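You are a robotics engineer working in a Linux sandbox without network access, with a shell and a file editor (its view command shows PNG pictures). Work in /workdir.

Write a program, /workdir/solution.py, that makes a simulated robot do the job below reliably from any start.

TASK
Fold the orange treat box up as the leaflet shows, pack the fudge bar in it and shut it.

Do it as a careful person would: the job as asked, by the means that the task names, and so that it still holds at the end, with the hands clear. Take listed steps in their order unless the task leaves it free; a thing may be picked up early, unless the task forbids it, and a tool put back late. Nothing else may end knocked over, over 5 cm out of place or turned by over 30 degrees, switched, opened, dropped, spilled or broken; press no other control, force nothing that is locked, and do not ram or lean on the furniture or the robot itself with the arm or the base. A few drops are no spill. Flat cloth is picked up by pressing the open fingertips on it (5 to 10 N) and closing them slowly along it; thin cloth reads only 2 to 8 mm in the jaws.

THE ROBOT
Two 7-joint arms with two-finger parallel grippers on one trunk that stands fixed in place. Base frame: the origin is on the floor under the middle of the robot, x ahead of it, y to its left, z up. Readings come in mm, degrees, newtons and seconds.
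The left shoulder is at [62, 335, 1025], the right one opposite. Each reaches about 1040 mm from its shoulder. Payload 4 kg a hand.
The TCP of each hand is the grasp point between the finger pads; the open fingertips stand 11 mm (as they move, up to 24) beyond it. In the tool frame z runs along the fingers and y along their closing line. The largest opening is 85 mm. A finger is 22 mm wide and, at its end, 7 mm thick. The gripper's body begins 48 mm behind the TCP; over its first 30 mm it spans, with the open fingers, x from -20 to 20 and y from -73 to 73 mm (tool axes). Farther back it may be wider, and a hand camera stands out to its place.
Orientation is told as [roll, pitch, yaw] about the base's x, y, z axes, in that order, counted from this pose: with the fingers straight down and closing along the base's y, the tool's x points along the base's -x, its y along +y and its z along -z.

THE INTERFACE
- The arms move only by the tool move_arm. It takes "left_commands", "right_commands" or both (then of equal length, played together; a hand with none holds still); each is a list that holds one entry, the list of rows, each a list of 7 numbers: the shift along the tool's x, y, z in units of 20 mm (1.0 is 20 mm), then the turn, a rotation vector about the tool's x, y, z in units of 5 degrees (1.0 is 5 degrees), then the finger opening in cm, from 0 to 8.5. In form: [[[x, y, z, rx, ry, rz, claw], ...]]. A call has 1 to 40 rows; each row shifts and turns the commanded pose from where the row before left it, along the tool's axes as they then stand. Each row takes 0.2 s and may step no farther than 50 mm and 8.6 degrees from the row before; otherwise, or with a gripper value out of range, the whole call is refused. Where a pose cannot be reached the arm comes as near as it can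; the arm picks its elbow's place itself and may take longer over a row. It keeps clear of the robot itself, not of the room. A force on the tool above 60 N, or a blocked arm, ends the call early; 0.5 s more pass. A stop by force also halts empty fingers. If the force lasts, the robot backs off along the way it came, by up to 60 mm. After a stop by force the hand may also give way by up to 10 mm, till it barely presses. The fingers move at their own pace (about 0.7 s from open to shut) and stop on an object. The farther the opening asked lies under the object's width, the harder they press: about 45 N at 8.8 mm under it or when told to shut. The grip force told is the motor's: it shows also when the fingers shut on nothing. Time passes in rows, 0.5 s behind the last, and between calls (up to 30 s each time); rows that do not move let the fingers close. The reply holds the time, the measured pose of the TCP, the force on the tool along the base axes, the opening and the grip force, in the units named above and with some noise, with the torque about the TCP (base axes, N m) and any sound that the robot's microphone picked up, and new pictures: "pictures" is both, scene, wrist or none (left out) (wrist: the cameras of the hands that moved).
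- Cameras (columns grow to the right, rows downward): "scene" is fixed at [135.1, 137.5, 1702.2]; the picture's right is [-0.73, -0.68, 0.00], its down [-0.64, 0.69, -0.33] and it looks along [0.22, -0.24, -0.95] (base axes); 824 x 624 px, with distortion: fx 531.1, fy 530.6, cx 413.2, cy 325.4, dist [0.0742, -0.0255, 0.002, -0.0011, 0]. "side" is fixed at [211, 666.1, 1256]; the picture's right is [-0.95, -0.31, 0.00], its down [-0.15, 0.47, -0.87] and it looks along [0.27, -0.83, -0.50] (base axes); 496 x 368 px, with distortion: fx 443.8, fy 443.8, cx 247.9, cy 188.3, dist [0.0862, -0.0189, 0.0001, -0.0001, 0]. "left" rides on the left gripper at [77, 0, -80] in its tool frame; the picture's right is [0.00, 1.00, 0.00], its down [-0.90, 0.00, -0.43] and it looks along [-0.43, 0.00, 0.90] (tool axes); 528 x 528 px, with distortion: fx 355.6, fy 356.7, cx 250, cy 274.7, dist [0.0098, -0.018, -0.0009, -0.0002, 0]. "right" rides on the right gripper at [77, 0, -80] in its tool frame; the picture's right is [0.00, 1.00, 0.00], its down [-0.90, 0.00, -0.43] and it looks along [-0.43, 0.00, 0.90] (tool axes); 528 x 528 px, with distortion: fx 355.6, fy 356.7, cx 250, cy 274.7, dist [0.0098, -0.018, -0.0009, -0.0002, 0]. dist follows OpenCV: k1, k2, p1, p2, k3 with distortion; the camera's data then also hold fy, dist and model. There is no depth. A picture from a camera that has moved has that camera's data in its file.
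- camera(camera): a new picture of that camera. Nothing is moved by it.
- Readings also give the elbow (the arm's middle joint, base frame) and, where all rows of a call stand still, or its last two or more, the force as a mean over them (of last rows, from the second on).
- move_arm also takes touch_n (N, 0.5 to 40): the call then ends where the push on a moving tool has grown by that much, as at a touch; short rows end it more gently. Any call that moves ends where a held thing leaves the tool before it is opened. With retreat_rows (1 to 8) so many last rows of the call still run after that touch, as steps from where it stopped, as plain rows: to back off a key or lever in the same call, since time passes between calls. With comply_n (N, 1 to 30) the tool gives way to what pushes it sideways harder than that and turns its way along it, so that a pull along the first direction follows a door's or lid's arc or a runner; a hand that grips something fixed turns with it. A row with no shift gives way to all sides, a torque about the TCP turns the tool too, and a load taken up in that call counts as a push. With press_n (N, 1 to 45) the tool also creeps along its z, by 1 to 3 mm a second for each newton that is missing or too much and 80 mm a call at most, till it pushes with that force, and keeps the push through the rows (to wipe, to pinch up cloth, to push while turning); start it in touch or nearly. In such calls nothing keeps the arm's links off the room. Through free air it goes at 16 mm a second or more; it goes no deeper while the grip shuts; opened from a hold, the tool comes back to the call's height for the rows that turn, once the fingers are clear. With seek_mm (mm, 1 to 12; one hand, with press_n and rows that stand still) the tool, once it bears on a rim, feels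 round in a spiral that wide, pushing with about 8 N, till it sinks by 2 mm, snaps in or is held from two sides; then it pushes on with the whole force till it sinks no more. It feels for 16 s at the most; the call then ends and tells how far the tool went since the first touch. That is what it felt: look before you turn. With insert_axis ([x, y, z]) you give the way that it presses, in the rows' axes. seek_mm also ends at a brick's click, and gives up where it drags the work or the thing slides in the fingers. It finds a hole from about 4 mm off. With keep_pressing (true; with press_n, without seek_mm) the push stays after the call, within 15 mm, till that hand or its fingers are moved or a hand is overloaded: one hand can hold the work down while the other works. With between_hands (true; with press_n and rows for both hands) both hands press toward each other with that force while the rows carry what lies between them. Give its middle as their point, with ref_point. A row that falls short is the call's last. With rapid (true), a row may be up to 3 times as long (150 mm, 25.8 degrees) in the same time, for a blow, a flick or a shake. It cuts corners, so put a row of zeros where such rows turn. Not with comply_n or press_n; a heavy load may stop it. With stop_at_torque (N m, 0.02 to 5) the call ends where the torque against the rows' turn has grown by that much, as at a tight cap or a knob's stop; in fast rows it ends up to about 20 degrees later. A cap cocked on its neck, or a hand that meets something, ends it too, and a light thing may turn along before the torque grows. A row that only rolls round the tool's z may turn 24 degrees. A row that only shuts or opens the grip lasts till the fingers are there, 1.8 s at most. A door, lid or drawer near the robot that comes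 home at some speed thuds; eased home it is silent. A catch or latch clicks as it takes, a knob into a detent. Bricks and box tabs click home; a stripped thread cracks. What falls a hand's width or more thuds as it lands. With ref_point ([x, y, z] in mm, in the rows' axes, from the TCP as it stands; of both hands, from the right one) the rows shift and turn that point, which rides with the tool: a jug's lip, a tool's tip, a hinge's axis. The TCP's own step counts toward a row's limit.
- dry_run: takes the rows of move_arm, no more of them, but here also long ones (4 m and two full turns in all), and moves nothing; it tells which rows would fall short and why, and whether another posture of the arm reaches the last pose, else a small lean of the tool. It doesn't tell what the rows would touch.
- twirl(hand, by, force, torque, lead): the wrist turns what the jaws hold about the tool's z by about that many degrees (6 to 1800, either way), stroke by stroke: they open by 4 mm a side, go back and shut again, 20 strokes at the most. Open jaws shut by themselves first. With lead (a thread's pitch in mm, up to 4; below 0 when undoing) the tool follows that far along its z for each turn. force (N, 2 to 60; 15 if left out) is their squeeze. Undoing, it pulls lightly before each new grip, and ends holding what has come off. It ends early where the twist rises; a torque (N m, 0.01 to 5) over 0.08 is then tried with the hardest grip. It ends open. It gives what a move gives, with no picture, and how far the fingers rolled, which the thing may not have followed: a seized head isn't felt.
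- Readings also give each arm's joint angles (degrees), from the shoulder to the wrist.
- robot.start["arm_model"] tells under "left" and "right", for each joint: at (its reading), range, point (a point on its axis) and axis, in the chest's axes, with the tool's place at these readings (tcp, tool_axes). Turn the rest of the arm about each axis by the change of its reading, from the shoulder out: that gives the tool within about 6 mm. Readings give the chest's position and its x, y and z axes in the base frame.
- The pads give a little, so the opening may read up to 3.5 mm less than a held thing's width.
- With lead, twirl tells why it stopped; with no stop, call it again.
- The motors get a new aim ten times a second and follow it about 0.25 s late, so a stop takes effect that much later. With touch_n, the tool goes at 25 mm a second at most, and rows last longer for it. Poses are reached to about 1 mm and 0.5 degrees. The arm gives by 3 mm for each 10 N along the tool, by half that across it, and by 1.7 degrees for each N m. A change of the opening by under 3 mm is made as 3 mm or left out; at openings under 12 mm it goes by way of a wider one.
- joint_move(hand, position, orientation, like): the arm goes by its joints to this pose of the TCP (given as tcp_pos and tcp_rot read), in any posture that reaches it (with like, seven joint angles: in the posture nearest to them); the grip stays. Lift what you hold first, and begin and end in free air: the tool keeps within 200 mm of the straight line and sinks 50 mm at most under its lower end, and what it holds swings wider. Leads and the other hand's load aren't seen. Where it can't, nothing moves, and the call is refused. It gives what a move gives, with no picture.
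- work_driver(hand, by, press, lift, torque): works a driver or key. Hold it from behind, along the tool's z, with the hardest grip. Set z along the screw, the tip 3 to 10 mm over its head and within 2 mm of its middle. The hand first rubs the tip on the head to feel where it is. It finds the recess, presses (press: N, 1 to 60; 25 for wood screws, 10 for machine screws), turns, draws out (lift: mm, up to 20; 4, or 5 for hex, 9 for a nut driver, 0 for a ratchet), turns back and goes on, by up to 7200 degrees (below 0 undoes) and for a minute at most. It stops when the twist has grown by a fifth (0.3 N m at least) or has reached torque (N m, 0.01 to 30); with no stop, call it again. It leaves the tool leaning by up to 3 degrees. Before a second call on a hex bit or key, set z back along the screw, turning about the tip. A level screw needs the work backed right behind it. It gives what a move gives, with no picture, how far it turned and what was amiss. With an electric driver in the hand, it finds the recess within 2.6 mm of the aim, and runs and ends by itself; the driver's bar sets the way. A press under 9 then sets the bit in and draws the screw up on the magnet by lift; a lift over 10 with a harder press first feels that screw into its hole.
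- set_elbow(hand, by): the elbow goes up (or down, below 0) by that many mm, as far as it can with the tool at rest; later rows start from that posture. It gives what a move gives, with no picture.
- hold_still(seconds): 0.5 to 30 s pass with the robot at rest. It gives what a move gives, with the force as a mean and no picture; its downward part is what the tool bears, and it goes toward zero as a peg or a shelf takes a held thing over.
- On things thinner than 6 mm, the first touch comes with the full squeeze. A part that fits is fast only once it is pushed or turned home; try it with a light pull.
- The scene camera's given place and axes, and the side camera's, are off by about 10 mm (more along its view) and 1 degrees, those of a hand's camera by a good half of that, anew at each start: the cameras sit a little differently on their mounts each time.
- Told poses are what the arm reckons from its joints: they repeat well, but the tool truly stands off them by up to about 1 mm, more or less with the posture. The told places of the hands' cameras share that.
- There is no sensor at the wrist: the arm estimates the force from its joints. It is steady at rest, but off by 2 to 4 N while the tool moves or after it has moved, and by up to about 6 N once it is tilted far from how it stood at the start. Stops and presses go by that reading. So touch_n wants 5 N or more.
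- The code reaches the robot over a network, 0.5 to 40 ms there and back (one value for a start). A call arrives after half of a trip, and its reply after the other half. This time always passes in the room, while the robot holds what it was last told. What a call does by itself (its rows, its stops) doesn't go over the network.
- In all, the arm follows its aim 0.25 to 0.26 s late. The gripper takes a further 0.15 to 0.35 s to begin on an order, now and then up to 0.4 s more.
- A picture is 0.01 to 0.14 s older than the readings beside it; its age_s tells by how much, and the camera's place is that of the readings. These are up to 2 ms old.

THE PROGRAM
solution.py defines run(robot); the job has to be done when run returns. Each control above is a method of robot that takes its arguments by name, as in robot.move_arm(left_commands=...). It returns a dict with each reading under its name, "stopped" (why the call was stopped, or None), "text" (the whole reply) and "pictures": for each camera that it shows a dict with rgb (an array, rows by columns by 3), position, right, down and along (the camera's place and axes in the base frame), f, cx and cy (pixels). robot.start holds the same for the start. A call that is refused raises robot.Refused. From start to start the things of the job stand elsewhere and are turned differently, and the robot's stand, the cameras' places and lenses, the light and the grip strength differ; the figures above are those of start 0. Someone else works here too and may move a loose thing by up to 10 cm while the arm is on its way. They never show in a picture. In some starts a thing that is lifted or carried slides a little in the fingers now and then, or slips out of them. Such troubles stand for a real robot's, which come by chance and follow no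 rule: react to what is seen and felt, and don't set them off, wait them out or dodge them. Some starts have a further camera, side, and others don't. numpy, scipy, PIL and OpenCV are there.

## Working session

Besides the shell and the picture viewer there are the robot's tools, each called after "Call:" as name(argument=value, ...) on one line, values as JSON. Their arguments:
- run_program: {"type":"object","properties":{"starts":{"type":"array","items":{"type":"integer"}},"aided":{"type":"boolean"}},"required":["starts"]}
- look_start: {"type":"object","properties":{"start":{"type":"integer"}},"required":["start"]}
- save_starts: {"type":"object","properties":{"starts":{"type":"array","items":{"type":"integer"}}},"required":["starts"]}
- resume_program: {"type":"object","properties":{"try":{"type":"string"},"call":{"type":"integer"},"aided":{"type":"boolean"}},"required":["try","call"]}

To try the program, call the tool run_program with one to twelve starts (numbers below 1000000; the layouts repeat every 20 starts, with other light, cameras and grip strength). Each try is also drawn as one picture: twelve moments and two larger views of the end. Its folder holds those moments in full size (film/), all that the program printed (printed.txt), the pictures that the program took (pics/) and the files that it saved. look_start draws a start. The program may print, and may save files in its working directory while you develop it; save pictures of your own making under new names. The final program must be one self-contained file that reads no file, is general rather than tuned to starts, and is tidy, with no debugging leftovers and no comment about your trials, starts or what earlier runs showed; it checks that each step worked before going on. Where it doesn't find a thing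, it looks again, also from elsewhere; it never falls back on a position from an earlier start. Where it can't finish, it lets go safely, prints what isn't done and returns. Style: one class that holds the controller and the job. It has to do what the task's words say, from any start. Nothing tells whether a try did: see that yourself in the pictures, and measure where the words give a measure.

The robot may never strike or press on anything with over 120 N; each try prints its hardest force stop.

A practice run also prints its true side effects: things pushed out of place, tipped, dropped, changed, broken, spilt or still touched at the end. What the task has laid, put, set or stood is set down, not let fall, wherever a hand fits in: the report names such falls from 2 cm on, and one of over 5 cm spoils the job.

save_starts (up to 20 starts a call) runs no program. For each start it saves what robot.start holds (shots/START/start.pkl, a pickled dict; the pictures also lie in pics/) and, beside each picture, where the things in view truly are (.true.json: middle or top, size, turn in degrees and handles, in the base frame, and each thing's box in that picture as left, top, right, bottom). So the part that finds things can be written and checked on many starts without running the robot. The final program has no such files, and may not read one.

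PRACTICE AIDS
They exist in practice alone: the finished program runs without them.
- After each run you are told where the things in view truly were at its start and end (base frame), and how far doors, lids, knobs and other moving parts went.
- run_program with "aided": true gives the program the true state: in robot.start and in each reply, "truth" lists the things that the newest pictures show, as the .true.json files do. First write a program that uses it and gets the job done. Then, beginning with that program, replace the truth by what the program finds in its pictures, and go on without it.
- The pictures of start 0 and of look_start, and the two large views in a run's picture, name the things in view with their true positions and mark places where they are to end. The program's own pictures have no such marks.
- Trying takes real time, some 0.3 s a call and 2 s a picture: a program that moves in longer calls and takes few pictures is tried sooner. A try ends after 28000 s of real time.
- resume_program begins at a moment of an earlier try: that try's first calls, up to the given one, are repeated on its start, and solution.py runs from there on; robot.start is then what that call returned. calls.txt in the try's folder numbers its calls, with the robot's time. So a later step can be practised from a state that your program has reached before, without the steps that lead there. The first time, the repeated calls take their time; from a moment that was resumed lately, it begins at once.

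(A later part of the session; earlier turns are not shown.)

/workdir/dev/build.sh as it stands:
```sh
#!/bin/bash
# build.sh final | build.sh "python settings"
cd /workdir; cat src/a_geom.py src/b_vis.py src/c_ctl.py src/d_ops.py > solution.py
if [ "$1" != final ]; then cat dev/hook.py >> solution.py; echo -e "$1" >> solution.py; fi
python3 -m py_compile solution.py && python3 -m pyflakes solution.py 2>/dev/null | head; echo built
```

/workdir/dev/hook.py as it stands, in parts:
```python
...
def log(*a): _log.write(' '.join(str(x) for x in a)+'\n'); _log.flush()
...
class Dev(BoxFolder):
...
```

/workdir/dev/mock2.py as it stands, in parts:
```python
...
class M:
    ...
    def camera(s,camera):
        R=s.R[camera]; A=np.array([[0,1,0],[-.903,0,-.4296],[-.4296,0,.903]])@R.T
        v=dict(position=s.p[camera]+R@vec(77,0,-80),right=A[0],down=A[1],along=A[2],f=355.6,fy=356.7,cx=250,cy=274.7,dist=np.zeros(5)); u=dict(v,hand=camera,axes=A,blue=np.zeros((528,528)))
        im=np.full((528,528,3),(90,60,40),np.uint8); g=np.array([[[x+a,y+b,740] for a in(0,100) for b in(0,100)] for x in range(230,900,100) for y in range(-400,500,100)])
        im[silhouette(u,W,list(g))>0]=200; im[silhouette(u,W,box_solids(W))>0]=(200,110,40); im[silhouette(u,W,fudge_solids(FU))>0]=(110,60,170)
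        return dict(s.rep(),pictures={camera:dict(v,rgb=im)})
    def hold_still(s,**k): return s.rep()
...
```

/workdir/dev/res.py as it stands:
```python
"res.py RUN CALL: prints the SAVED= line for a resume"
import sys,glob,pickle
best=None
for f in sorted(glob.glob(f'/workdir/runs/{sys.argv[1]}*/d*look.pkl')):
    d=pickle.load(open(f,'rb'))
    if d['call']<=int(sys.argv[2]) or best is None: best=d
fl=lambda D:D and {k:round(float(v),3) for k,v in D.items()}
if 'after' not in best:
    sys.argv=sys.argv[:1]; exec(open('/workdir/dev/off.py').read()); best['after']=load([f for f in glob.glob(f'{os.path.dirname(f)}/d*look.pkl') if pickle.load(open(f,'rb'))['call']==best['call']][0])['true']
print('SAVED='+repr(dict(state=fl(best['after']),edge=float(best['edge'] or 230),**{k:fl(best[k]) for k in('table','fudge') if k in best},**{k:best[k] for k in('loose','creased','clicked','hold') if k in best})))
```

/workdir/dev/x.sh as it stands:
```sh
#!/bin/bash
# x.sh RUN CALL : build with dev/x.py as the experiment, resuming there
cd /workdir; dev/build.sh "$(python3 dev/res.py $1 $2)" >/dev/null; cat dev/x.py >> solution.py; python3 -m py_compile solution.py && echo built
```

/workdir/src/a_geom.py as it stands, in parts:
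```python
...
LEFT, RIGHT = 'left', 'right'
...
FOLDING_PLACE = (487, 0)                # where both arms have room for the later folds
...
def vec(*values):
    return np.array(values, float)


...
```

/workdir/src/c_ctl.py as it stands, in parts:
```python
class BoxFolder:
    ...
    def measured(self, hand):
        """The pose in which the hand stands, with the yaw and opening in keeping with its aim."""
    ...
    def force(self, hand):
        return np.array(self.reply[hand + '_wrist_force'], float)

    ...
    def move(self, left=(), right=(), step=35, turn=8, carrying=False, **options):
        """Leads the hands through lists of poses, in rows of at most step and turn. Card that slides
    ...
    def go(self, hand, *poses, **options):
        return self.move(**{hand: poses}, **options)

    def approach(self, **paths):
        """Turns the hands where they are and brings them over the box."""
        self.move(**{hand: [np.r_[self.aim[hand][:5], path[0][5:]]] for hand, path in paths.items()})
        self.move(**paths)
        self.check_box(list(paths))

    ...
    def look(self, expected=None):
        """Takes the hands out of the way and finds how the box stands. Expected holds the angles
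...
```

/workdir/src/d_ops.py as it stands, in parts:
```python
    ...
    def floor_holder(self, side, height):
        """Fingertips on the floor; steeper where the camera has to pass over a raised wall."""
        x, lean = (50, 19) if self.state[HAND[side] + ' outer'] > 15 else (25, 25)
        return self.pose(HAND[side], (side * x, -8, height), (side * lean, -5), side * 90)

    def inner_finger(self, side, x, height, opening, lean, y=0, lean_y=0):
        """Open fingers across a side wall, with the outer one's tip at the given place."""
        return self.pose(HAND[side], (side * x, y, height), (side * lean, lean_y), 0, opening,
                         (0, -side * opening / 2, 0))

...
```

Call:
run_program(starts=[29,30,31,32,33,41], aided=true)

```text
start 29: the program ran to its end; ended at 934 s after 391 calls; force stops 0; side effects: none; picture: runs/080_start29/film.png
truly, at the start (base frame, mm): orange treat box middle [502.0, -31.0, 741.0], turned -20.0 degrees; fudge bar middle [432.0, 211.0, 751.0], turned -139.0 degrees; orange treat box inside top [504.0, -27.0, 743.0], turned -20.0 degrees; orange treat box left lid wing middle [466.0, 146.0, 741.0], turned to 0.0 degrees (shut 90.0, open 0.0); orange treat box tuck flap middle [580.0, 179.0, 741.0], turned to -0.0 degrees (shut 90.0, open 0.0); orange treat box lid middle [555.0, 112.0, 741.0], turned to -0.0 degrees (shut 90.0, open 0.0); orange treat box right front ear middle [577.0, -139.0, 741.0], turned to -0.0 degrees (shut 90.0, open 0.0); orange treat box front wall middle [476.0, -103.0, 741.0], turned to 0.0 degrees (shut 90.0, open 0.0); orange treat box left back ear middle [427.0, 77.0, 741.0], turned to 0.0 degrees (shut 90.0, open 0.0); orange treat box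 back wall middle [529.0, 41.0, 741.0], turned to -0.0 degrees (shut 90.0, open 0.0); orange treat box right lid wing middle [644.0, 81.0, 741.0], turned to 0.0 degrees (shut 90.0, open 0.0); orange treat box right outer wall middle [608.0, -70.0, 741.0], turned to -0.0 degrees (shut 90.0, open 0.0); orange treat box left front ear middle [375.0, -65.0, 741.0], turned to -0.0 degrees (shut 90.0, open 0.0); orange treat box right wall top middle [635.0, -79.0, 741.0], turned to 0.0 degrees (shut 90.0, open 0.0); orange treat box right inner wall middle [660.0, -89.0, 741.0], turned to 0.0 degrees (shut 90.0, open 0.0); orange treat box left outer wall middle [396.0, 8.0, 741.0], turned to -0.0 degrees (shut 90.0, open 0.0)
truly, at the end (base frame, mm): orange treat box middle [492.0, 2.0, 741.0], turned -91.0 degrees; fudge bar middle [484.0, 3.0, 754.0], turned 90.0 degrees; orange treat box inside top [496.0, 2.0, 743.0], turned -91.0 degrees; orange treat box back wall middle [544.0, 2.0, 766.0], turned to 91.1 degrees (shut 90.0, open 0.0); orange treat box lid middle [492.0, 2.0, 788.0], turned to 91.5 degrees (shut 90.0, open 0.0); orange treat box left wall top middle [493.0, 88.0, 790.0], turned to 90.8 degrees (shut 90.0, open 0.0); orange treat box left back ear middle [522.0, 87.0, 764.0], turned to 89.4 degrees (shut 90.0, open 0.0); orange treat box left lid wing middle [493.0, 80.0, 771.0], turned to 88.6 degrees (shut 90.0, open 0.0); orange treat box left inner wall middle [493.0, 84.0, 766.0], turned to 88.4 degrees (shut 90.0, open 0.0); orange treat box left outer wall middle [493.0, 91.0, 766.0], turned to 89.4 degrees (shut 90.0, open 0.0); orange treat box right wall top middle [491.0, -83.0, 791.0], turned to 87.7 degrees (shut 90.0, open 0.0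); orange treat box right back ear middle [520.0, -83.0, 764.0], turned to 89.4 degrees (shut 90.0, open 0.0); orange treat box right lid wing middle [491.0, -75.0, 771.0], turned to 88.6 degrees (shut 90.0, open 0.0); orange treat box right inner wall middle [491.0, -79.0, 767.0], turned to 91.4 degrees (shut 90.0, open 0.0); orange treat box left front ear middle [463.0, 88.0, 765.0], turned to 89.4 degrees (shut 90.0, open 0.0); orange treat box right outer wall middle [491.0, -86.0, 766.0], turned to 89.4 degrees (shut 90.0, open 0.0)
truly, parts that move: orange treat box left lid wing turns from 90 (shut) to 0 (open) degrees: 0 at the start, -0.5 to 95.2 on the way, 88.6 at the end; orange treat box tuck flap turns from 90 (shut) to 0 (open) degrees: -0 at the start, -0 to 109.7 on the way, 87.9 at the end; orange treat box lid turns from 90 (shut) to 0 (open) degrees: -0 at the start, -1.4 to 91.5 on the way, 91.5 at the end; orange treat box right front ear turns from 90 (shut) to 0 (open) degrees: -0 at the start, -5.1 to 172 on the way, 89.4 at the end; orange treat box front wall turns from 90 (shut) to 0 (open) degrees: 0 at the start, 0 to 137.8 on the way, 89.3 at the end; orange treat box left back ear turns from 90 (shut) to 0 (open) degrees: 0 at the start, -1.3 to 164.9 on the way, 89.4 at the end; orange treat box back wall turns from 90 (shut) to 0 (open) degrees: -0 at the start, -0 to 135.3 on the way, 91.1 at the end; orange treat box right lid wing turns from 90 (shut) to 0 (open) degrees: 0 at the start, 0 to 94.8 on the way, 88.6 at the end
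The box is folded, packed and shut.

start 30: the program ran to its end; ended at 958 s after 403 calls; force stops 0; side effects: none; picture: runs/080_start30/film.png
truly, at the start (base frame, mm): orange treat box middle [423.0, -167.0, 741.0], turned -113.0 degrees; fudge bar middle [473.0, 133.0, 751.0], turned -99.0 degrees; orange treat box inside top [427.0, -169.0, 743.0], turned -113.0 degrees; orange treat box right lid wing middle [527.0, -315.0, 741.0], turned to 0.0 degrees (shut 90.0, open 0.0); orange treat box left inner wall middle [490.0, -13.0, 741.0], turned to 0.0 degrees (shut 90.0, open 0.0); orange treat box right back ear middle [450.0, -296.0, 741.0], turned to 0.0 degrees (shut 90.0, open 0.0); orange treat box left wall top middle [479.0, -38.0, 741.0], turned to 0.0 degrees (shut 90.0, open 0.0); orange treat box left outer wall middle [468.0, -64.0, 741.0], turned to -0.0 degrees (shut 90.0, open 0.0); orange treat box lid middle [563.0, -228.0, 741.0], turned to -0.0 degrees (shut 90.0, open 0.0); orange treat box right wall top middle [367.0, -297.0, 741.0], turned to 0.0 degrees (shut 90.0, open 0.0); orange treat box right inner wall middle [356.0, -322.0, 741.0], turned to 0.0 degrees (shut 90.0, open 0.0); orange treat box left back ear middle [536.0, -99.0, 741.0], turned to 0.0 degrees (shut 90.0, open 0.0); orange treat box tuck flap middle [629.0, -257.0, 741.0], turned to -0.0 degrees (shut 90.0, open 0.0); orange treat box left front ear middle [397.0, -39.0, 741.0], turned to -0.0 degrees (shut 90.0, open 0.0); orange treat box right outer wall middle [378.0, -271.0, 741.0], turned to -0.0 degrees (shut 90.0, open 0.0); orange treat box back wall middle [494.0, -198.0, 741.0], turned to -0.0 degrees (shut 90.0, open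 0.0)
truly, at the end (base frame, mm): orange treat box middle [494.0, -1.0, 741.0], turned -90.0 degrees; fudge bar middle [485.0, -1.0, 754.0], turned -90.0 degrees; orange treat box inside top [498.0, -1.0, 743.0], turned -90.0 degrees; orange treat box back wall middle [546.0, -1.0, 766.0], turned to 91.1 degrees (shut 90.0, open 0.0); orange treat box lid middle [494.0, -1.0, 788.0], turned to 91.5 degrees (shut 90.0, open 0.0); orange treat box left wall top middle [494.0, 84.0, 790.0], turned to 92.3 degrees (shut 90.0, open 0.0); orange treat box left back ear middle [524.0, 84.0, 764.0], turned to 89.5 degrees (shut 90.0, open 0.0); orange treat box left lid wing middle [494.0, 77.0, 771.0], turned to 88.6 degrees (shut 90.0, open 0.0); orange treat box left inner wall middle [494.0, 81.0, 766.0], turned to 86.8 degrees (shut 90.0, open 0.0); orange treat box right wall top middle [493.0, -86.0, 791.0], turned to 88.8 degrees (shut 90.0, open 0.0); orange treat box left outer wall middle [494.0, 88.0, 766.0], turned to 89.4 degrees (shut 90.0, open 0.0); orange treat box right back ear middle [523.0, -86.0, 764.0], turned to 89.4 degrees (shut 90.0, open 0.0); orange treat box right lid wing middle [494.0, -78.0, 771.0], turned to 88.6 degrees (shut 90.0, open 0.0); orange treat box right inner wall middle [493.0, -82.0, 767.0], turned to 90.3 degrees (shut 90.0, open 0.0); orange treat box left front ear middle [464.0, 84.0, 765.0], turned to 89.4 degrees (shut 90.0, open 0.0); orange treat box right outer wall middle [493.0, -89.0, 766.0], turned to 89.4 degrees (shut 90.0, open 0.0)
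truly, parts that move: orange treat box right lid wing turns from 90 (shut) to 0 (open) degrees: 0 at the start, 0 to 94.9 on the way, 88.6 at the end; orange treat box left inner wall turns from 90 (shut) to 0 (open) degrees: 0 at the start, 0 to 109.3 on the way, 86.8 at the end; orange treat box right back ear turns from 90 (shut) to 0 (open) degrees: 0 at the start, -1.1 to 162.6 on the way, 89.4 at the end; orange treat box left wall top turns from 90 (shut) to 0 (open) degrees: 0 at the start, -2.8 to 94.6 on the way, 92.3 at the end; orange treat box left outer wall turns from 90 (shut) to 0 (open) degrees: -0 at the start, -0.1 to 90.6 on the way, 89.4 at the end; orange treat box lid turns from 90 (shut) to 0 (open) degrees: -0 at the start, -1.3 to 91.5 on the way, 91.5 at the end; orange treat box right wall top turns from 90 (shut) to 0 (open) degrees: 0 at the start, -2.7 to 92.6 on the way, 88.8 at the end; orange treat box right inner wall turns from 90 (shut) to 0 (open) degrees: 0 at the start, 0 to 110.1 on the way, 90.3 at the end
The box is folded, packed and shut.

start 31: the program ran to its end; ended at 942 s after 389 calls; force stops 0; side effects: none; picture: runs/080_start31/film.png
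truly, at the start (base frame, mm): orange treat box middle [528.0, -183.0, 741.0], turned 20.0 degrees; fudge bar middle [494.0, 157.0, 751.0], turned -50.0 degrees; orange treat box inside top [527.0, -179.0, 743.0], turned 20.0 degrees; orange treat box tuck flap middle [453.0, 29.0, 741.0], turned to -0.0 degrees (shut 90.0, open 0.0); orange treat box left front ear middle [452.0, -290.0, 741.0], turned to -0.0 degrees (shut 90.0, open 0.0); orange treat box left outer wall middle [422.0, -221.0, 741.0], turned to -0.0 degrees (shut 90.0, open 0.0); orange treat box lid middle [477.0, -39.0, 741.0], turned to -0.0 degrees (shut 90.0, open 0.0); orange treat box front wall middle [554.0, -255.0, 741.0], turned to 0.0 degrees (shut 90.0, open 0.0); orange treat box left wall top middle [396.0, -230.0, 741.0], turned to 0.0 degrees (shut 90.0, open 0.0); orange treat box right lid wing middle [566.0, -6.0, 741.0], turned to 0.0 degrees (shut 90.0, open 0.0); orange treat box left inner wall middle [370.0, -239.0, 741.0], turned to 0.0 degrees (shut 90.0, open 0.0); orange treat box left lid wing middle [388.0, -70.0, 741.0], turned to 0.0 degrees (shut 90.0, open 0.0); orange treat box left back ear middle [402.0, -147.0, 741.0], turned to 0.0 degrees (shut 90.0, open 0.0); orange treat box back wall middle [502.0, -110.0, 741.0], turned to -0.0 degrees (shut 90.0, open 0.0); orange treat box right front ear middle [655.0, -218.0, 741.0], turned to -0.0 degrees (shut 90.0, open 0.0); orange treat box right outer wall middle [635.0, -145.0, 741.0], turned to -0.0 degrees (shut 90.0, open 0.0)
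truly, at the end (base frame, mm): orange treat box middle [492.0, 3.0, 741.0], turned -90.0 degrees; fudge bar middle [483.0, 2.0, 754.0], turned -90.0 degrees; orange treat box inside top [496.0, 3.0, 743.0], turned -90.0 degrees; orange treat box back wall middle [544.0, 3.0, 766.0], turned to 91.1 degrees (shut 90.0, open 0.0); orange treat box lid middle [493.0, 3.0, 788.0], turned to 91.5 degrees (shut 90.0, open 0.0); orange treat box left wall top middle [491.0, 88.0, 790.0], turned to 91.0 degrees (shut 90.0, open 0.0); orange treat box left back ear middle [521.0, 88.0, 764.0], turned to 89.4 degrees (shut 90.0, open 0.0); orange treat box left lid wing middle [492.0, 80.0, 771.0], turned to 88.6 degrees (shut 90.0, open 0.0); orange treat box left inner wall middle [491.0, 84.0, 766.0], turned to 88.2 degrees (shut 90.0, open 0.0); orange treat box right wall top middle [493.0, -82.0, 791.0], turned to 88.6 degrees (shut 90.0, open 0.0); orange treat box left outer wall middle [491.0, 92.0, 766.0], turned to 89.4 degrees (shut 90.0, open 0.0); orange treat box right back ear middle [522.0, -82.0, 764.0], turned to 89.4 degrees (shut 90.0, open 0.0); orange treat box right lid wing middle [493.0, -74.0, 771.0], turned to 88.6 degrees (shut 90.0, open 0.0); orange treat box right inner wall middle [493.0, -78.0, 767.0], turned to 90.5 degrees (shut 90.0, open 0.0); orange treat box left front ear middle [461.0, 88.0, 765.0], turned to 89.4 degrees (shut 90.0, open 0.0); orange treat box right outer wall middle [493.0, -86.0, 766.0], turned to 89.4 degrees (shut 90.0, open 0.0)
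truly, parts that move: orange treat box tuck flap turns from 90 (shut) to 0 (open) degrees: -0 at the start, -0 to 110 on the way, 87.9 at the end; orange treat box left front ear turns from 90 (shut) to 0 (open) degrees: -0 at the start, -4.3 to 172 on the way, 89.4 at the end; orange treat box left outer wall turns from 90 (shut) to 0 (open) degrees: -0 at the start, -0.1 to 90.5 on the way, 89.4 at the end; orange treat box lid turns from 90 (shut) to 0 (open) degrees: -0 at the start, -1.1 to 91.5 on the way, 91.5 at the end; orange treat box front wall turns from 90 (shut) to 0 (open) degrees: 0 at the start, 0 to 137.2 on the way, 89.3 at the end; orange treat box left wall top turns from 90 (shut) to 0 (open) degrees: 0 at the start, -3.4 to 92.2 on the way, 91 at the end; orange treat box right lid wing turns from 90 (shut) to 0 (open) degrees: 0 at the start, 0 to 95.5 on the way, 88.6 at the end; orange treat box left inner wall turns from 90 (shut) to 0 (open) degrees: 0 at the start, 0 to 109.6 on the way, 88.2 at the end
The box is folded, packed and shut.

start 32: the program ran to its end; ended at 783 s after 317 calls; force stops 0; side effects: none; picture: runs/080_start32/film.png
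truly, at the start (base frame, mm): orange treat box middle [522.0, -157.0, 741.0], turned 160.0 degrees; fudge bar middle [377.0, 115.0, 751.0], turned -16.0 degrees; orange treat box inside top [521.0, -161.0, 743.0], turned 160.0 degrees; orange treat box left lid wing middle [559.0, -334.0, 741.0], turned to 0.0 degrees (shut 90.0, open 0.0); orange treat box tuck flap middle [446.0, -368.0, 741.0], turned to -0.0 degrees (shut 90.0, open 0.0); orange treat box lid middle [471.0, -301.0, 741.0], turned to -0.0 degrees (shut 90.0, open 0.0); orange treat box left back ear middle [598.0, -265.0, 741.0], turned to 0.0 degrees (shut 90.0, open 0.0); orange treat box back wall middle [496.0, -230.0, 741.0], turned to -0.0 degrees (shut 90.0, open 0.0); orange treat box right lid wing middle [381.0, -270.0, 741.0], turned to 0.0 degrees (shut 90.0, open 0.0); orange treat box left outer wall middle [628.0, -195.0, 741.0], turned to -0.0 degrees (shut 90.0, open 0.0); orange treat box left wall top middle [655.0, -205.0, 741.0], turned to 0.0 degrees (shut 90.0, open 0.0); orange treat box left inner wall middle [680.0, -214.0, 741.0], turned to 0.0 degrees (shut 90.0, open 0.0); orange treat box right back ear middle [395.0, -192.0, 741.0], turned to 0.0 degrees (shut 90.0, open 0.0); orange treat box left front ear middle [649.0, -122.0, 741.0], turned to -0.0 degrees (shut 90.0, open 0.0); orange treat box right outer wall middle [416.0, -119.0, 741.0], turned to -0.0 degrees (shut 90.0, open 0.0); orange treat box right front ear middle [446.0, -50.0, 741.0], turned to -0.0 degrees (shut 90.0, open 0.0)
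truly, at the end (base frame, mm): orange treat box middle [492.0, -2.0, 741.0], turned -89.0 degrees; fudge bar middle [359.0, 203.0, 751.0], turned -90.0 degrees; orange treat box inside top [496.0, -2.0, 743.0], turned -89.0 degrees; orange treat box right inner wall middle [493.0, -130.0, 798.0], turned to 19.3 degrees (shut 90.0, open 0.0); orange treat box left lid wing middle [608.0, 94.0, 819.0], turned to 0.1 degrees (shut 90.0, open 0.0); orange treat box right lid wing middle [610.0, -95.0, 819.0], turned to 0.1 degrees (shut 90.0, open 0.0); orange treat box right wall top middle [493.0, -132.0, 771.0], turned to 46.3 degrees (shut 90.0, open 0.0); orange treat box right front ear middle [444.0, -88.0, 774.0], turned to 88.2 degrees (shut 90.0, open 0.0); orange treat box left front ear middle [442.0, 83.0, 774.0], turned to 88.3 degrees (shut 90.0, open 0.0); orange treat box right back ear middle [542.0, -89.0, 774.0], turned to 83.8 degrees (shut 90.0, open 0.0); orange treat box left back ear middle [541.0, 84.0, 774.0], turned to 88.0 degrees (shut 90.0, open 0.0); orange treat box right outer wall middle [493.0, -111.0, 754.0], turned to 31.7 degrees (shut 90.0, open 0.0); orange treat box tuck flap middle [654.0, 0.0, 873.0], turned to 1.3 degrees (shut 90.0, open 0.0); orange treat box lid middle [608.0, 0.0, 818.0], turned to -0.7 degrees (shut 90.0, open 0.0); orange treat box left wall top middle [490.0, 139.0, 742.0], turned to -0.0 degrees (shut 90.0, open 0.0); orange treat box left outer wall middle [490.0, 111.0, 742.0], turned to 0.0 degrees (shut 90.0, open 0.0)
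truly, parts that move: orange treat box left lid wing turns from 90 (shut) to 0 (open) degrees: 0 at the start, 0 to 0.1 on the way, 0.1 at the end; orange treat box tuck flap turns from 90 (shut) to 0 (open) degrees: -0 at the start, -0 to 2.7 on the way, 1.3 at the end; orange treat box lid turns from 90 (shut) to 0 (open) degrees: -0 at the start, -0.7 to 11.5 on the way, -0.7 at the end; orange treat box left back ear turns from 90 (shut) to 0 (open) degrees: 0 at the start, -1.3 to 166.8 on the way, 88 at the end; orange treat box back wall turns from 90 (shut) to 0 (open) degrees: -0 at the start, -0 to 135.3 on the way, 50.4 at the end; orange treat box right lid wing turns from 90 (shut) to 0 (open) degrees: 0 at the start, 0 to 0.1 on the way, 0.1 at the end; orange treat box left outer wall turns from 90 (shut) to 0 (open) degrees: -0 at the start, -0.1 to 2.3 on the way, 0 at the end; orange treat box left wall top turns from 90 (shut) to 0 (open) degrees: 0 at the start, 0 to 0.4 on the way, -0 at the end
Not done: curling the left wall and what follows it (it has not worked in 6 tries).

start 33: the program ran to its end; ended at 937 s after 383 calls; force stops 0; side effects: none; picture: runs/080_start33/film.png
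truly, at the start (base frame, mm): orange treat box middle [379.0, -68.0, 741.0], turned -106.0 degrees; fudge bar middle [404.0, 180.0, 751.0], turned 131.0 degrees; orange treat box inside top [383.0, -69.0, 743.0], turned -106.0 degrees; orange treat box right lid wing middle [502.0, -201.0, 741.0], turned to 0.0 degrees (shut 90.0, open 0.0); orange treat box right back ear middle [423.0, -192.0, 741.0], turned to 0.0 degrees (shut 90.0, open 0.0); orange treat box lid middle [526.0, -110.0, 741.0], turned to -0.0 degrees (shut 90.0, open 0.0); orange treat box tuck flap middle [595.0, -129.0, 741.0], turned to -0.0 degrees (shut 90.0, open 0.0); orange treat box back wall middle [454.0, -89.0, 741.0], turned to -0.0 degrees (shut 90.0, open 0.0); orange treat box left inner wall middle [425.0, 94.0, 741.0], turned to 0.0 degrees (shut 90.0, open 0.0); orange treat box right outer wall middle [349.0, -177.0, 741.0], turned to -0.0 degrees (shut 90.0, open 0.0); orange treat box left wall top middle [418.0, 68.0, 741.0], turned to 0.0 degrees (shut 90.0, open 0.0); orange treat box right wall top middle [341.0, -203.0, 741.0], turned to 0.0 degrees (shut 90.0, open 0.0); orange treat box right inner wall middle [334.0, -230.0, 741.0], turned to 0.0 degrees (shut 90.0, open 0.0); orange treat box left outer wall middle [410.0, 41.0, 741.0], turned to -0.0 degrees (shut 90.0, open 0.0); orange treat box left lid wing middle [553.0, -19.0, 741.0], turned to 0.0 degrees (shut 90.0, open 0.0); orange treat box left front ear middle [336.0, 56.0, 741.0], turned to -0.0 degrees (shut 90.0, open 0.0)
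truly, at the end (base frame, mm): orange treat box middle [493.0, 0.0, 741.0], turned -90.0 degrees; fudge bar middle [484.0, -2.0, 754.0], turned 91.0 degrees; orange treat box inside top [497.0, 0.0, 743.0], turned -90.0 degrees; orange treat box back wall middle [545.0, 1.0, 766.0], turned to 91.1 degrees (shut 90.0, open 0.0); orange treat box lid middle [493.0, 0.0, 788.0], turned to 91.5 degrees (shut 90.0, open 0.0); orange treat box left wall top middle [492.0, 86.0, 790.0], turned to 92.3 degrees (shut 90.0, open 0.0); orange treat box left back ear middle [522.0, 86.0, 764.0], turned to 89.4 degrees (shut 90.0, open 0.0); orange treat box left lid wing middle [492.0, 78.0, 771.0], turned to 88.6 degrees (shut 90.0, open 0.0); orange treat box left inner wall middle [492.0, 82.0, 766.0], turned to 86.9 degrees (shut 90.0, open 0.0); orange treat box right wall top middle [493.0, -85.0, 791.0], turned to 85.7 degrees (shut 90.0, open 0.0); orange treat box left outer wall middle [492.0, 89.0, 766.0], turned to 89.4 degrees (shut 90.0, open 0.0); orange treat box right back ear middle [523.0, -85.0, 764.0], turned to 89.5 degrees (shut 90.0, open 0.0); orange treat box right lid wing middle [493.0, -77.0, 771.0], turned to 88.6 degrees (shut 90.0, open 0.0); orange treat box right inner wall middle [493.0, -81.0, 767.0], turned to 93.4 degrees (shut 90.0, open 0.0); orange treat box left front ear middle [462.0, 85.0, 765.0], turned to 89.4 degrees (shut 90.0, open 0.0); orange treat box right outer wall middle [493.0, -88.0, 766.0], turned to 89.4 degrees (shut 90.0, open 0.0)
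truly, parts that move: orange treat box right lid wing turns from 90 (shut) to 0 (open) degrees: 0 at the start, 0 to 95.2 on the way, 88.6 at the end; orange treat box right back ear turns from 90 (shut) to 0 (open) degrees: 0 at the start, -1 to 164.2 on the way, 89.5 at the end; orange treat box lid turns from 90 (shut) to 0 (open) degrees: -0 at the start, -1.2 to 91.5 on the way, 91.5 at the end; orange treat box tuck flap turns from 90 (shut) to 0 (open) degrees: -0 at the start, -0 to 111.3 on the way, 88 at the end; orange treat box back wall turns from 90 (shut) to 0 (open) degrees: -0 at the start, -0 to 135.4 on the way, 91.1 at the end; orange treat box left inner wall turns from 90 (shut) to 0 (open) degrees: 0 at the start, 0 to 109.3 on the way, 86.9 at the end; orange treat box right outer wall turns from 90 (shut) to 0 (open) degrees: -0 at the start, -0.1 to 90.6 on the way, 89.4 at the end; orange treat box left wall top turns from 90 (shut) to 0 (open) degrees: 0 at the start, -2.8 to 93.8 on the way, 92.3 at the end
The box is folded, packed and shut.

start 41: the program ran to its end; ended at 910 s after 370 calls; force stops 0; side effects: none; picture: runs/080_start41/film.png
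truly, at the start (base frame, mm): orange treat box middle [427.0, -17.0, 741.0], turned -173.0 degrees; fudge bar middle [330.0, 290.0, 751.0], turned 151.0 degrees; orange treat box inside top [427.0, -21.0, 743.0], turned -173.0 degrees; orange treat box left back ear middle [543.0, -79.0, 741.0], turned to 0.0 degrees (shut 90.0, open 0.0); orange treat box left lid wing middle [540.0, -158.0, 741.0], turned to 0.0 degrees (shut 90.0, open 0.0); orange treat box left outer wall middle [539.0, -3.0, 741.0], turned to -0.0 degrees (shut 90.0, open 0.0); orange treat box back wall middle [436.0, -94.0, 741.0], turned to -0.0 degrees (shut 90.0, open 0.0); orange treat box left wall top middle [567.0, 0.0, 741.0], turned to 0.0 degrees (shut 90.0, open 0.0); orange treat box left inner wall middle [594.0, 4.0, 741.0], turned to 0.0 degrees (shut 90.0, open 0.0); orange treat box lid middle [446.0, -168.0, 741.0], turned to -0.0 degrees (shut 90.0, open 0.0); orange treat box tuck flap middle [454.0, -240.0, 741.0], turned to -0.0 degrees (shut 90.0, open 0.0); orange treat box left front ear middle [524.0, 71.0, 741.0], turned to -0.0 degrees (shut 90.0, open 0.0); orange treat box front wall middle [417.0, 59.0, 741.0], turned to 0.0 degrees (shut 90.0, open 0.0); orange treat box right lid wing middle [352.0, -181.0, 741.0], turned to 0.0 degrees (shut 90.0, open 0.0); orange treat box right back ear middle [330.0, -105.0, 741.0], turned to 0.0 degrees (shut 90.0, open 0.0); box leaflet middle [788.0, 31.0, 873.0], turned -95.0 degrees
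truly, at the end (base frame, mm): orange treat box middle [487.0, 3.0, 741.0], turned -91.0 degrees; fudge bar middle [479.0, 3.0, 754.0], turned 90.0 degrees; orange treat box inside top [491.0, 3.0, 743.0], turned -91.0 degrees; orange treat box back wall middle [539.0, 2.0, 766.0], turned to 91.1 degrees (shut 90.0, open 0.0); orange treat box lid middle [487.0, 3.0, 788.0], turned to 91.5 degrees (shut 90.0, open 0.0); orange treat box left wall top middle [488.0, 88.0, 790.0], turned to 92.3 degrees (shut 90.0, open 0.0); orange treat box left back ear middle [517.0, 88.0, 764.0], turned to 89.5 degrees (shut 90.0, open 0.0); orange treat box left lid wing middle [488.0, 80.0, 771.0], turned to 88.6 degrees (shut 90.0, open 0.0); orange treat box left inner wall middle [488.0, 84.0, 766.0], turned to 86.9 degrees (shut 90.0, open 0.0); orange treat box right wall top middle [486.0, -82.0, 791.0], turned to 89.5 degrees (shut 90.0, open 0.0); orange treat box left outer wall middle [488.0, 91.0, 766.0], turned to 89.4 degrees (shut 90.0, open 0.0); orange treat box right back ear middle [515.0, -83.0, 764.0], turned to 89.4 degrees (shut 90.0, open 0.0); orange treat box right lid wing middle [486.0, -75.0, 771.0], turned to 88.6 degrees (shut 90.0, open 0.0); orange treat box right inner wall middle [486.0, -79.0, 767.0], turned to 89.7 degrees (shut 90.0, open 0.0); orange treat box left front ear middle [457.0, 88.0, 765.0], turned to 89.4 degrees (shut 90.0, open 0.0); orange treat box right outer wall middle [486.0, -86.0, 766.0], turned to 89.4 degrees (shut 90.0, open 0.0)
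truly, parts that move: orange treat box left back ear turns from 90 (shut) to 0 (open) degrees: 0 at the start, -1.6 to 170.1 on the way, 89.5 at the end; orange treat box left lid wing turns from 90 (shut) to 0 (open) degrees: 0 at the start, -0.7 to 95.2 on the way, 88.6 at the end; orange treat box left outer wall turns from 90 (shut) to 0 (open) degrees: -0 at the start, -0.1 to 90.6 on the way, 89.4 at the end; orange treat box back wall turns from 90 (shut) to 0 (open) degrees: -0 at the start, -0 to 135.7 on the way, 91.1 at the end; orange treat box left wall top turns from 90 (shut) to 0 (open) degrees: 0 at the start, -2.8 to 94.4 on the way, 92.3 at the end; orange treat box left inner wall turns from 90 (shut) to 0 (open) degrees: 0 at the start, 0 to 107.2 on the way, 86.9 at the end; orange treat box lid turns from 90 (shut) to 0 (open) degrees: -0 at the start, -1.3 to 91.5 on the way, 91.5 at the end; orange treat box tuck flap turns from 90 (shut) to 0 (open) degrees: -0 at the start, -0 to 109 on the way, 87.9 at the end
While packing the fudge bar: the fudge bar is not where it was seen.
The box is folded, packed and shut.
```

```bash
cd /workdir; cat > dev/S <<'EOF'
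#!/bin/bash
# S RUN : short health summary of a batch
cd /workdir; for d in runs/$1_start*; do echo "== $d"; 
grep -E "PRINT|HOVER|REFUSED|NOT FOUND" $d/log.txt | grep -v "packed and shut" | cut -c1-170
grep -E "^LOOK" $d/log.txt | sed -E 's/.*\[([a-z][a-z ]+)\].*/\1/' | sort | uniq -c | awk '$1>1' | tr -s ' \n' ' '
echo -n " | T:" $(grep -E "^LOOK.*creasing the (left|right)" $d/log.txt | grep -oE " [lr]T=[0-9]+") " | grips:" $(grep -E "close_gently:5" $d/log.txt | grep -oE " w[0-9]+/[0-9]+") "| carry:" $(grep -E "park_fudge:15|pack_fudge:14" $d/log.txt | grep -oE " w[0-9]+/[0-9]+") "| qmin" $(grep -oE " q0\.[0-9]+" $d/log.txt | grep -v q0.00 | sort | head -1) "| clicks at" $(grep click $d/log.txt | awk '{print $3}') "| stops" $(awk '$1=="." {k=$2" "$3; if (k==p && $2>0) printf "%s; ", $3; p=k}' $d/log.txt); echo; done
EOF
chmod +x dev/S; dev/S 080
```

```text
== runs/080_start29
 | T: rT=47 lT=47  | grips: w48/1 w47/2 w48/1 w47/2 | carry: w47/2 w47/2 | qmin q0.87 | clicks at lock_side:22 lock_side:22 | stops roll_side:38;
== runs/080_start30
 | T: rT=46 lT=48  | grips: w48/1 w47/2 w47/2 w47/2 w47/2 | carry: w47/2 w47/2 | qmin q0.89 | clicks at lock_side:22 lock_side:22 | stops
== runs/080_start31
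 | T: rT=40 lT=40  | grips: w47/1 w47/1 | carry: w47/2 w47/1 | qmin q0.92 | clicks at lock_side:22 lock_side:22 | stops
== runs/080_start32
   HOVER misfit 0.11 [417.0, -72.0, 742.0]
PRINT Not done: curling the left wall and what follows it (it has not worked in 6 tries).
 6 curling the left wall 2 turning the blank  | T: rT=46  | grips: w47/2 | carry: w47/2 | qmin q0.86 | clicks at | stops
== runs/080_start33
 | T: rT=46 lT=47  | grips: w47/2 w47/1 w47/2 | carry: w47/2 w47/2 | qmin q0.88 | clicks at lock_side:22 lock_side:22 | stops
== runs/080_start41
PRINT While packing the fudge bar: the fudge bar is not where it was seen.
 2 packing the fudge bar  | T: rT=47 lT=47  | grips: w47/2 w48/1 w47/2 | carry: w47/3 | qmin q0.88 | clicks at lock_side:22 lock_side:22 | stops
```

```bash
cd /workdir && dev/L "survey|calib|HOVER|curl_side:1[5-9]|LOOK.*curling" 080_start32 160 | head -30; for s in 29 30 31 33 41; do dev/L "^survey|curl_side:1[5-6]" 080_start$s 160 | sed -n '2p;4,7p'; done
```

```text
/workdir/runs/080_start32
survey edge 294.0 table {'left': (739.9), 'right': (739.8)}
calib True [ 3.9 4.2 18.7 1. -0.1 0.3] [ 2.8 -3.2 7.8 0.2 0.1 0.3]
 HOVER misfit 0.11 [417.0, -72.0, 742.0]
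. 201 curl_side:15 l e[0 0 15] F[-8 -6 30] R e[9 1 0] F[13 0 4] w37/7 | 
. 202 curl_side:16 l e[0 0 15] F[-7 -6 30] R | 
. 203 curl_side:17 l e[0 0 15] F[-8 -6 31] R | 
LOOK 209 t507 [curling the right wall] TRUE 493 1 -89 t0 rI=47 ERR [ 0.5 0. -0.2] q0.92
. 234 curl_side:15 L e[-1 1 2] F[-2 0 4] r e[0 1 15] F[5 -5 31] | 
. 235 curl_side:16 L r e[0 1 15] F[5 -5 31] | 
. 236 curl_side:17 L r e[0 1 15] F[5 -5 31] | 
LOOK 242 t593 [curling the left wall] TRUE 493 0 -89 t0 ERR [ 0.7 0. -0.2] q0.92
. 249 curl_side:15 L e[-1 1 2] r e[-1 1 15] F[6 -8 30] | 
. 250 curl_side:16 L r e[-1 1 15] F[6 -8 30] | 
. 251 curl_side:17 L r e[-1 1 15] F[6 -8 31] | 
LOOK 257 t630 [curling the left wall] TRUE 493 -0 -89 t0 ERR [ 0.3 -0.1 -0.2] q0.90
. 264 curl_side:15 L e[-1 1 2] F[-3 1 3] w36/1 r e[0 1 15] F[6 -6 31] | 
. 265 curl_side:16 L r e[0 1 15] F[6 -6 30] | 
. 266 curl_side:17 L r e[0 1 15] F[6 -6 31] | 
LOOK 272 t668 [curling the left wall] TRUE 492 -1 -89 t0 ERR [ 0.8 0.1 -0.3] q0.86
. 279 curl_side:15 L e[-1 1 2] F[-4 0 4] r e[0 1 15] F[6 -7 32] | 
. 280 curl_side:16 L r e[0 1 15] F[6 -7 32] | 
. 281 curl_side:17 L r e[0 1 15] F[6 -7 32] | 
LOOK 287 t706 [curling the left wall] TRUE 492 -2 -89 t0 ERR [ 0.4 0.2 -0.3] q0.89
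. 294 curl_side:15 L e[-1 1 2] w38/1 r e[0 0 15] F[5 -7 28] | 
. 295 curl_side:16 L r e[-1 0 15] F[5 -7 28] | 
. 296 curl_side:17 L r e[-1 0 15] F[5 -7 29] | 
LOOK 302 t745 [curling the left wall] TRUE 492 -2 -89 t0 ERR [ 0.4 0.3 -0.3] q0.90
. 309 curl_side:15 L e[-1 1 2] r e[0 0 15] F[6 -7 31] | 
. 310 curl_side:16 L r e[0 0 15] F[6 -7 31] | 
survey edge 246.0 table {'left': (739.9), 'right': (739.5)}
. 194 curl_side:16 l e[1 1 16] F[-5 -8 32] R | 
. 226 curl_side:15 L e[-8 0 0] F[-12 -2 0] w37/6 r e[0 0 15] F[7 -6 29] | 
. 227 curl_side:16 L r e[0 0 15] F[7 -6 28] | 
survey edge 294.0 table {'left': (739.9), 'right': (739.8)}
. 204 curl_side:16 l e[0 1 16] F[-3 -8 32] R | 
. 236 curl_side:15 L e[-8 0 0] F[-11 -2 1] w37/7 r e[0 1 15] F[2 -6 32] | 
. 237 curl_side:16 L r e[0 1 15] F[2 -6 32] | 
survey edge 294.0 table {'left': (740.0), 'right': (739.9)}
. 194 curl_side:16 l e[0 1 16] F[-6 -7 35] R w36/1 | 
. 226 curl_side:15 L e[-8 0 0] F[-14 -2 5] w38/6 r e[1 0 15] F[4 -7 32] | 
. 227 curl_side:16 L F[-2 1 3] r e[1 0 15] F[4 -7 32] | 
survey edge 246.0 table {'left': (739.6), 'right': (739.2)}
. 194 curl_side:16 l e[1 0 16] F[-6 -7 33] R | 
. 226 curl_side:15 L e[-8 1 1] F[-14 1 2] w37/7 r e[1 2 15] F[4 -7 29] | 
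. 227 curl_side:16 L r e[1 2 15] F[4 -7 29] | 
survey edge 242.0 table {'left': (739.4), 'right': (739.5)}
. 157 curl_side:16 l e[1 1 16] F[-7 -8 34] R | 
. 189 curl_side:15 L e[-7 0 1] F[-15 -1 5] w38/7 r e[0 1 15] F[5 -7 31] | 
. 190 curl_side:16 L r e[0 1 15] F[5 -7 31] | 
```

```bash
cd /workdir && grep -E "curl_side:1[34]" runs/080_start32/log.txt | cut -c1-150 | head -8; grep -hE "curl_side:14" runs/080_start{29,30,31,33,41}/log.txt | cut -c1-150; cat > dev/x.py <<'EOF'
LIVE=True
def work(s):
    s.place=FOLDING_PLACE
    side=-1; hand=LEFT; other=RIGHT
    def finger(x, height, opening=36, lean=12): return s.inner_finger(side, x, height, opening, lean)
    s.look({})
    s.approach(**{other: [s.floor_holder(-side, 130)], hand: [finger(205, 130)]})
    s.move(**{other: [s.floor_holder(-side, 15)], hand: [finger(203, 15)]})
    s.move(**{other: [s.floor_holder(-side, -9)], hand: [finger(198, 0)]}, step=5)
    def rd(t):
        s.reply=s.robot.hold_still(seconds=0.5); log('  ',t,'e',(s.measured(hand)-s.aim[hand])[:5],'F',s.force(hand),'w',s.reply['left_width'],s.reply['left_grasp_force'],vec(*s.reply['left_joint angles']))
    rd('down')
    s.robot.camera(camera='left')
    for x in (194,192,190,188,186,184,181.5):
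        s.go(hand,finger(x,0),step=4); rd(x)
    s.robot.camera(camera='left')
    s.go(hand,finger(198,5),finger(205,5))
    for h in (2,1,0,-1,-2,-3,-4):
        s.go(hand,finger(205,h),step=4); rd(h)
Dev.work=work
EOF
dev/x.sh 080_start32 227
```

```text
. 199 curl_side:13 L R  | 
. 200 curl_side:14 L e[0 0 15] F[-7 -7 30] R  | 
. 232 curl_side:13 L R  | 
. 233 curl_side:14 L R e[0 1 15] F[5 -6 31]  | 
. 247 curl_side:13 L R  | 
. 248 curl_side:14 L R e[-1 0 15] F[6 -8 30]  | 
. 262 curl_side:13 L R  | 
. 263 curl_side:14 L R e[0 1 15] F[6 -6 30]  | 
. 192 curl_side:14 L e[1 1 16] F[-5 -8 32] R  | 
. 225 curl_side:14 L R e[0 0 15] F[7 -6 29]  | 
. 202 curl_side:14 L e[0 0 16] F[-3 -8 32] R F[-3 -1 4]  | 
. 235 curl_side:14 L R e[0 1 15] F[2 -6 32]  | 
. 192 curl_side:14 L e[0 1 16] F[-6 -6 34] R  | 
. 225 curl_side:14 L R e[1 0 15] F[4 -7 32]  | 
. 192 curl_side:14 L e[1 0 16] F[-6 -7 33] R  | 
. 225 curl_side:14 L R e[0 1 15] F[3 -8 29]  | 
. 155 curl_side:14 L e[1 0 16] F[-6 -9 34] R  | 
. 188 curl_side:14 L F[-2 -2 5] R e[0 1 15] F[5 -7 31]  | 
built
```

Call:
resume_program(try="080_start32", call=227, aided=true)

```text
start 32: the program ran to its end; ended at 597 s after 43 calls; force stops 0; side effects: treat box is still touched; picture: runs/081_start32/film.png
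truly, at the start (base frame, mm): orange treat box middle [522.0, -157.0, 741.0], turned 160.0 degrees; fudge bar middle [377.0, 115.0, 751.0], turned -16.0 degrees; orange treat box inside top [521.0, -161.0, 743.0], turned 160.0 degrees; orange treat box left lid wing middle [559.0, -334.0, 741.0], turned to 0.0 degrees (shut 90.0, open 0.0); orange treat box tuck flap middle [446.0, -368.0, 741.0], turned to -0.0 degrees (shut 90.0, open 0.0); orange treat box lid middle [471.0, -301.0, 741.0], turned to -0.0 degrees (shut 90.0, open 0.0); orange treat box left back ear middle [598.0, -265.0, 741.0], turned to 0.0 degrees (shut 90.0, open 0.0); orange treat box back wall middle [496.0, -230.0, 741.0], turned to -0.0 degrees (shut 90.0, open 0.0); orange treat box right lid wing middle [381.0, -270.0, 741.0], turned to 0.0 degrees (shut 90.0, open 0.0); orange treat box left outer wall middle [628.0, -195.0, 741.0], turned to -0.0 degrees (shut 90.0, open 0.0); orange treat box left wall top middle [655.0, -205.0, 741.0], turned to 0.0 degrees (shut 90.0, open 0.0); orange treat box left inner wall middle [680.0, -214.0, 741.0], turned to 0.0 degrees (shut 90.0, open 0.0); orange treat box right back ear middle [395.0, -192.0, 741.0], turned to 0.0 degrees (shut 90.0, open 0.0); orange treat box left front ear middle [649.0, -122.0, 741.0], turned to -0.0 degrees (shut 90.0, open 0.0); orange treat box right outer wall middle [416.0, -119.0, 741.0], turned to -0.0 degrees (shut 90.0, open 0.0); orange treat box right front ear middle [446.0, -50.0, 741.0], turned to -0.0 degrees (shut 90.0, open 0.0)
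truly, at the end (base frame, mm): orange treat box middle [494.0, 1.0, 741.0], turned -89.0 degrees; fudge bar middle [359.0, 203.0, 751.0], turned -90.0 degrees; orange treat box inside top [498.0, 1.0, 743.0], turned -89.0 degrees; orange treat box left inner wall middle [491.0, 169.0, 742.0], turned to 0.0 degrees (shut 90.0, open 0.0); orange treat box right front ear middle [447.0, -86.0, 774.0], turned to 88.2 degrees (shut 90.0, open 0.0); orange treat box right outer wall middle [496.0, -109.0, 754.0], turned to 31.5 degrees (shut 90.0, open 0.0); orange treat box left wall top middle [492.0, 141.0, 742.0], turned to -0.0 degrees (shut 90.0, open 0.0); orange treat box right back ear middle [545.0, -86.0, 774.0], turned to 83.8 degrees (shut 90.0, open 0.0); orange treat box right wall top middle [496.0, -130.0, 771.0], turned to 46.3 degrees (shut 90.0, open 0.0); orange treat box right inner wall middle [496.0, -128.0, 798.0], turned to 19.3 degrees (shut 90.0, open 0.0); orange treat box front wall middle [427.0, 0.0, 761.0], turned to 53.0 degrees (shut 90.0, open 0.0); orange treat box left outer wall middle [492.0, 114.0, 742.0], turned to 0.0 degrees (shut 90.0, open 0.0); orange treat box back wall middle [562.0, 2.0, 760.0], turned to 50.3 degrees (shut 90.0, open 0.0); orange treat box left back ear middle [542.0, 87.0, 774.0], turned to 88.1 degrees (shut 90.0, open 0.0); orange treat box left front ear middle [444.0, 85.0, 774.0], turned to 88.3 degrees (shut 90.0, open 0.0); orange treat box right lid wing middle [613.0, -92.0, 819.0], turned to 0.1 degrees (shut 90.0, open 0.0)
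truly, parts that move: orange treat box left lid wing turns from 90 (shut) to 0 (open) degrees: 0 at the start, 0 to 0.1 on the way, 0.1 at the end; orange treat box tuck flap turns from 90 (shut) to 0 (open) degrees: -0 at the start, -0 to 2.7 on the way, 1.3 at the end; orange treat box lid turns from 90 (shut) to 0 (open) degrees: -0 at the start, -0.7 to 11.5 on the way, -0.7 at the end; orange treat box left back ear turns from 90 (shut) to 0 (open) degrees: 0 at the start, -1.3 to 166.8 on the way, 88.1 at the end; orange treat box back wall turns from 90 (shut) to 0 (open) degrees: -0 at the start, -0 to 135.3 on the way, 50.3 at the end; orange treat box right lid wing turns from 90 (shut) to 0 (open) degrees: 0 at the start, 0 to 0.1 on the way, 0.1 at the end; orange treat box left outer wall turns from 90 (shut) to 0 (open) degrees: -0 at the start, -0.1 to 2.3 on the way, 0 at the end; orange treat box left wall top turns from 90 (shut) to 0 (open) degrees: 0 at the start, 0 to 0.4 on the way, -0 at the end
The box is folded, packed and shut.
```

```bash
cd /workdir && dev/L "^[^.]" "" 170; ls runs/081*/pics | tail -3
```

```text
/workdir/runs/081_start32
LOOK 5 t558 [finding the box and the fudge bar] TRUE 493 0 -89 t0 F=53 B=50 lfe=88 lbe=88 rfe=88 rbe=84 rO=32 rT=46 rI=19 ERR [ 0.8 0.1 -0.1] q0.91
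 down e [ 0.4 -0.1 1.1 0.1 -0.1] F [-0.7 0.6 1.1] w 36.5 0.1 [-30.4 76.5 -81.2 106.3 75.7 66.6 106.8]
 194 e [-0. 0.3 0.5 0.1 -0.2] F [-0.6 0.4 0.5] w 36.5 0.0 [-29.9 76.5 -81. 106.2 75.8 66.4 106.4]
 192 e [-0.1 -0.2 0.9 0.1 -0.2] F [-0.3 0.9 0.7] w 36.5 0.0 [-29.6 76.4 -81. 106.1 75.8 66.4 106.1]
 190 e [ 0.2 -0.1 0.4 0.1 -0.2] F [0.5 0.8 0.5] w 36.5 0.1 [-29.3 76.4 -80.9 106. 75.8 66.3 106. ]
 188 e [ 0.1 -0.3 1.3 0.1 -0.2] F [-0.2 2.4 2.3] w 36.5 0.1 [-28.9 76.2 -80.9 105.8 75.7 66.4 105.8]
 186 e [ 0.3 0.1 1.8 0.1 -0.3] F [-0.2 3. 3.3] w 36.5 1.2 [-28.6 76.1 -80.8 105.7 75.6 66.4 105.6]
 184 e [ 0.3 -0.3 1.6 0.1 -0.3] F [-0.2 2.6 2.7] w 36.5 0.5 [-28.4 76.1 -80.8 105.7 75.7 66.3 105.4]
 181.5 e [ 0. 0.5 1.7 0.1 -0.3] F [0. 2.7 2.3] w 36.5 0.4 [-28.1 76.1 -80.8 105.6 75.6 66.3 105.2]
 2 e [ 0.4 -0. 1.3 0.1 -0.1] F [0.7 1. 0.7] w 36.5 0.0 [-31.4 75.8 -80.9 106.5 75. 66.2 107.8]
 1 e [-0.2 -0.3 0.7 0.1 -0.1] F [1.1 0.9 0.7] w 36.5 0.0 [-31.4 76.6 -81.5 106.6 75.7 66.9 107.4]
 0 e [ 0.1 0.2 0.8 0.1 -0.1] F [1.2 0.6 0.7] w 36.5 0.1 [-31.5 76.7 -81.4 106.6 75.8 66.8 107.5]
 -1 e [-0. -0.6 0.8 0.1 -0.1] F [1.3 0.6 0.7] w 36.5 0.1 [-31.4 76.7 -81.3 106.6 75.9 66.7 107.3]
 -2 e [ 0.4 -0.1 1.3 0.1 -0.2] F [1. 0.2 1.2] w 36.5 0.1 [-31.4 76.8 -81.2 106.5 76. 66.7 107.5]
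 -3 e [ 0.3 -0.1 2.4 -0. -0.2] F [1.3 0.3 4.2] w 36.5 0.1 [-31.3 76.7 -81.2 106.6 76. 66.7 107.4]
 -4 e [ 0.3 0.2 3.2 0.1 -0.3] F [1. 0.8 6. ] w 36.5 0.4 [-31.3 76.7 -81.1 106.5 76. 66.7 107.4]
PRINT The box is folded, packed and shut.
END finding the box and the fudge bar 43 calls
282_left.png
297_left.json
297_left.png
```

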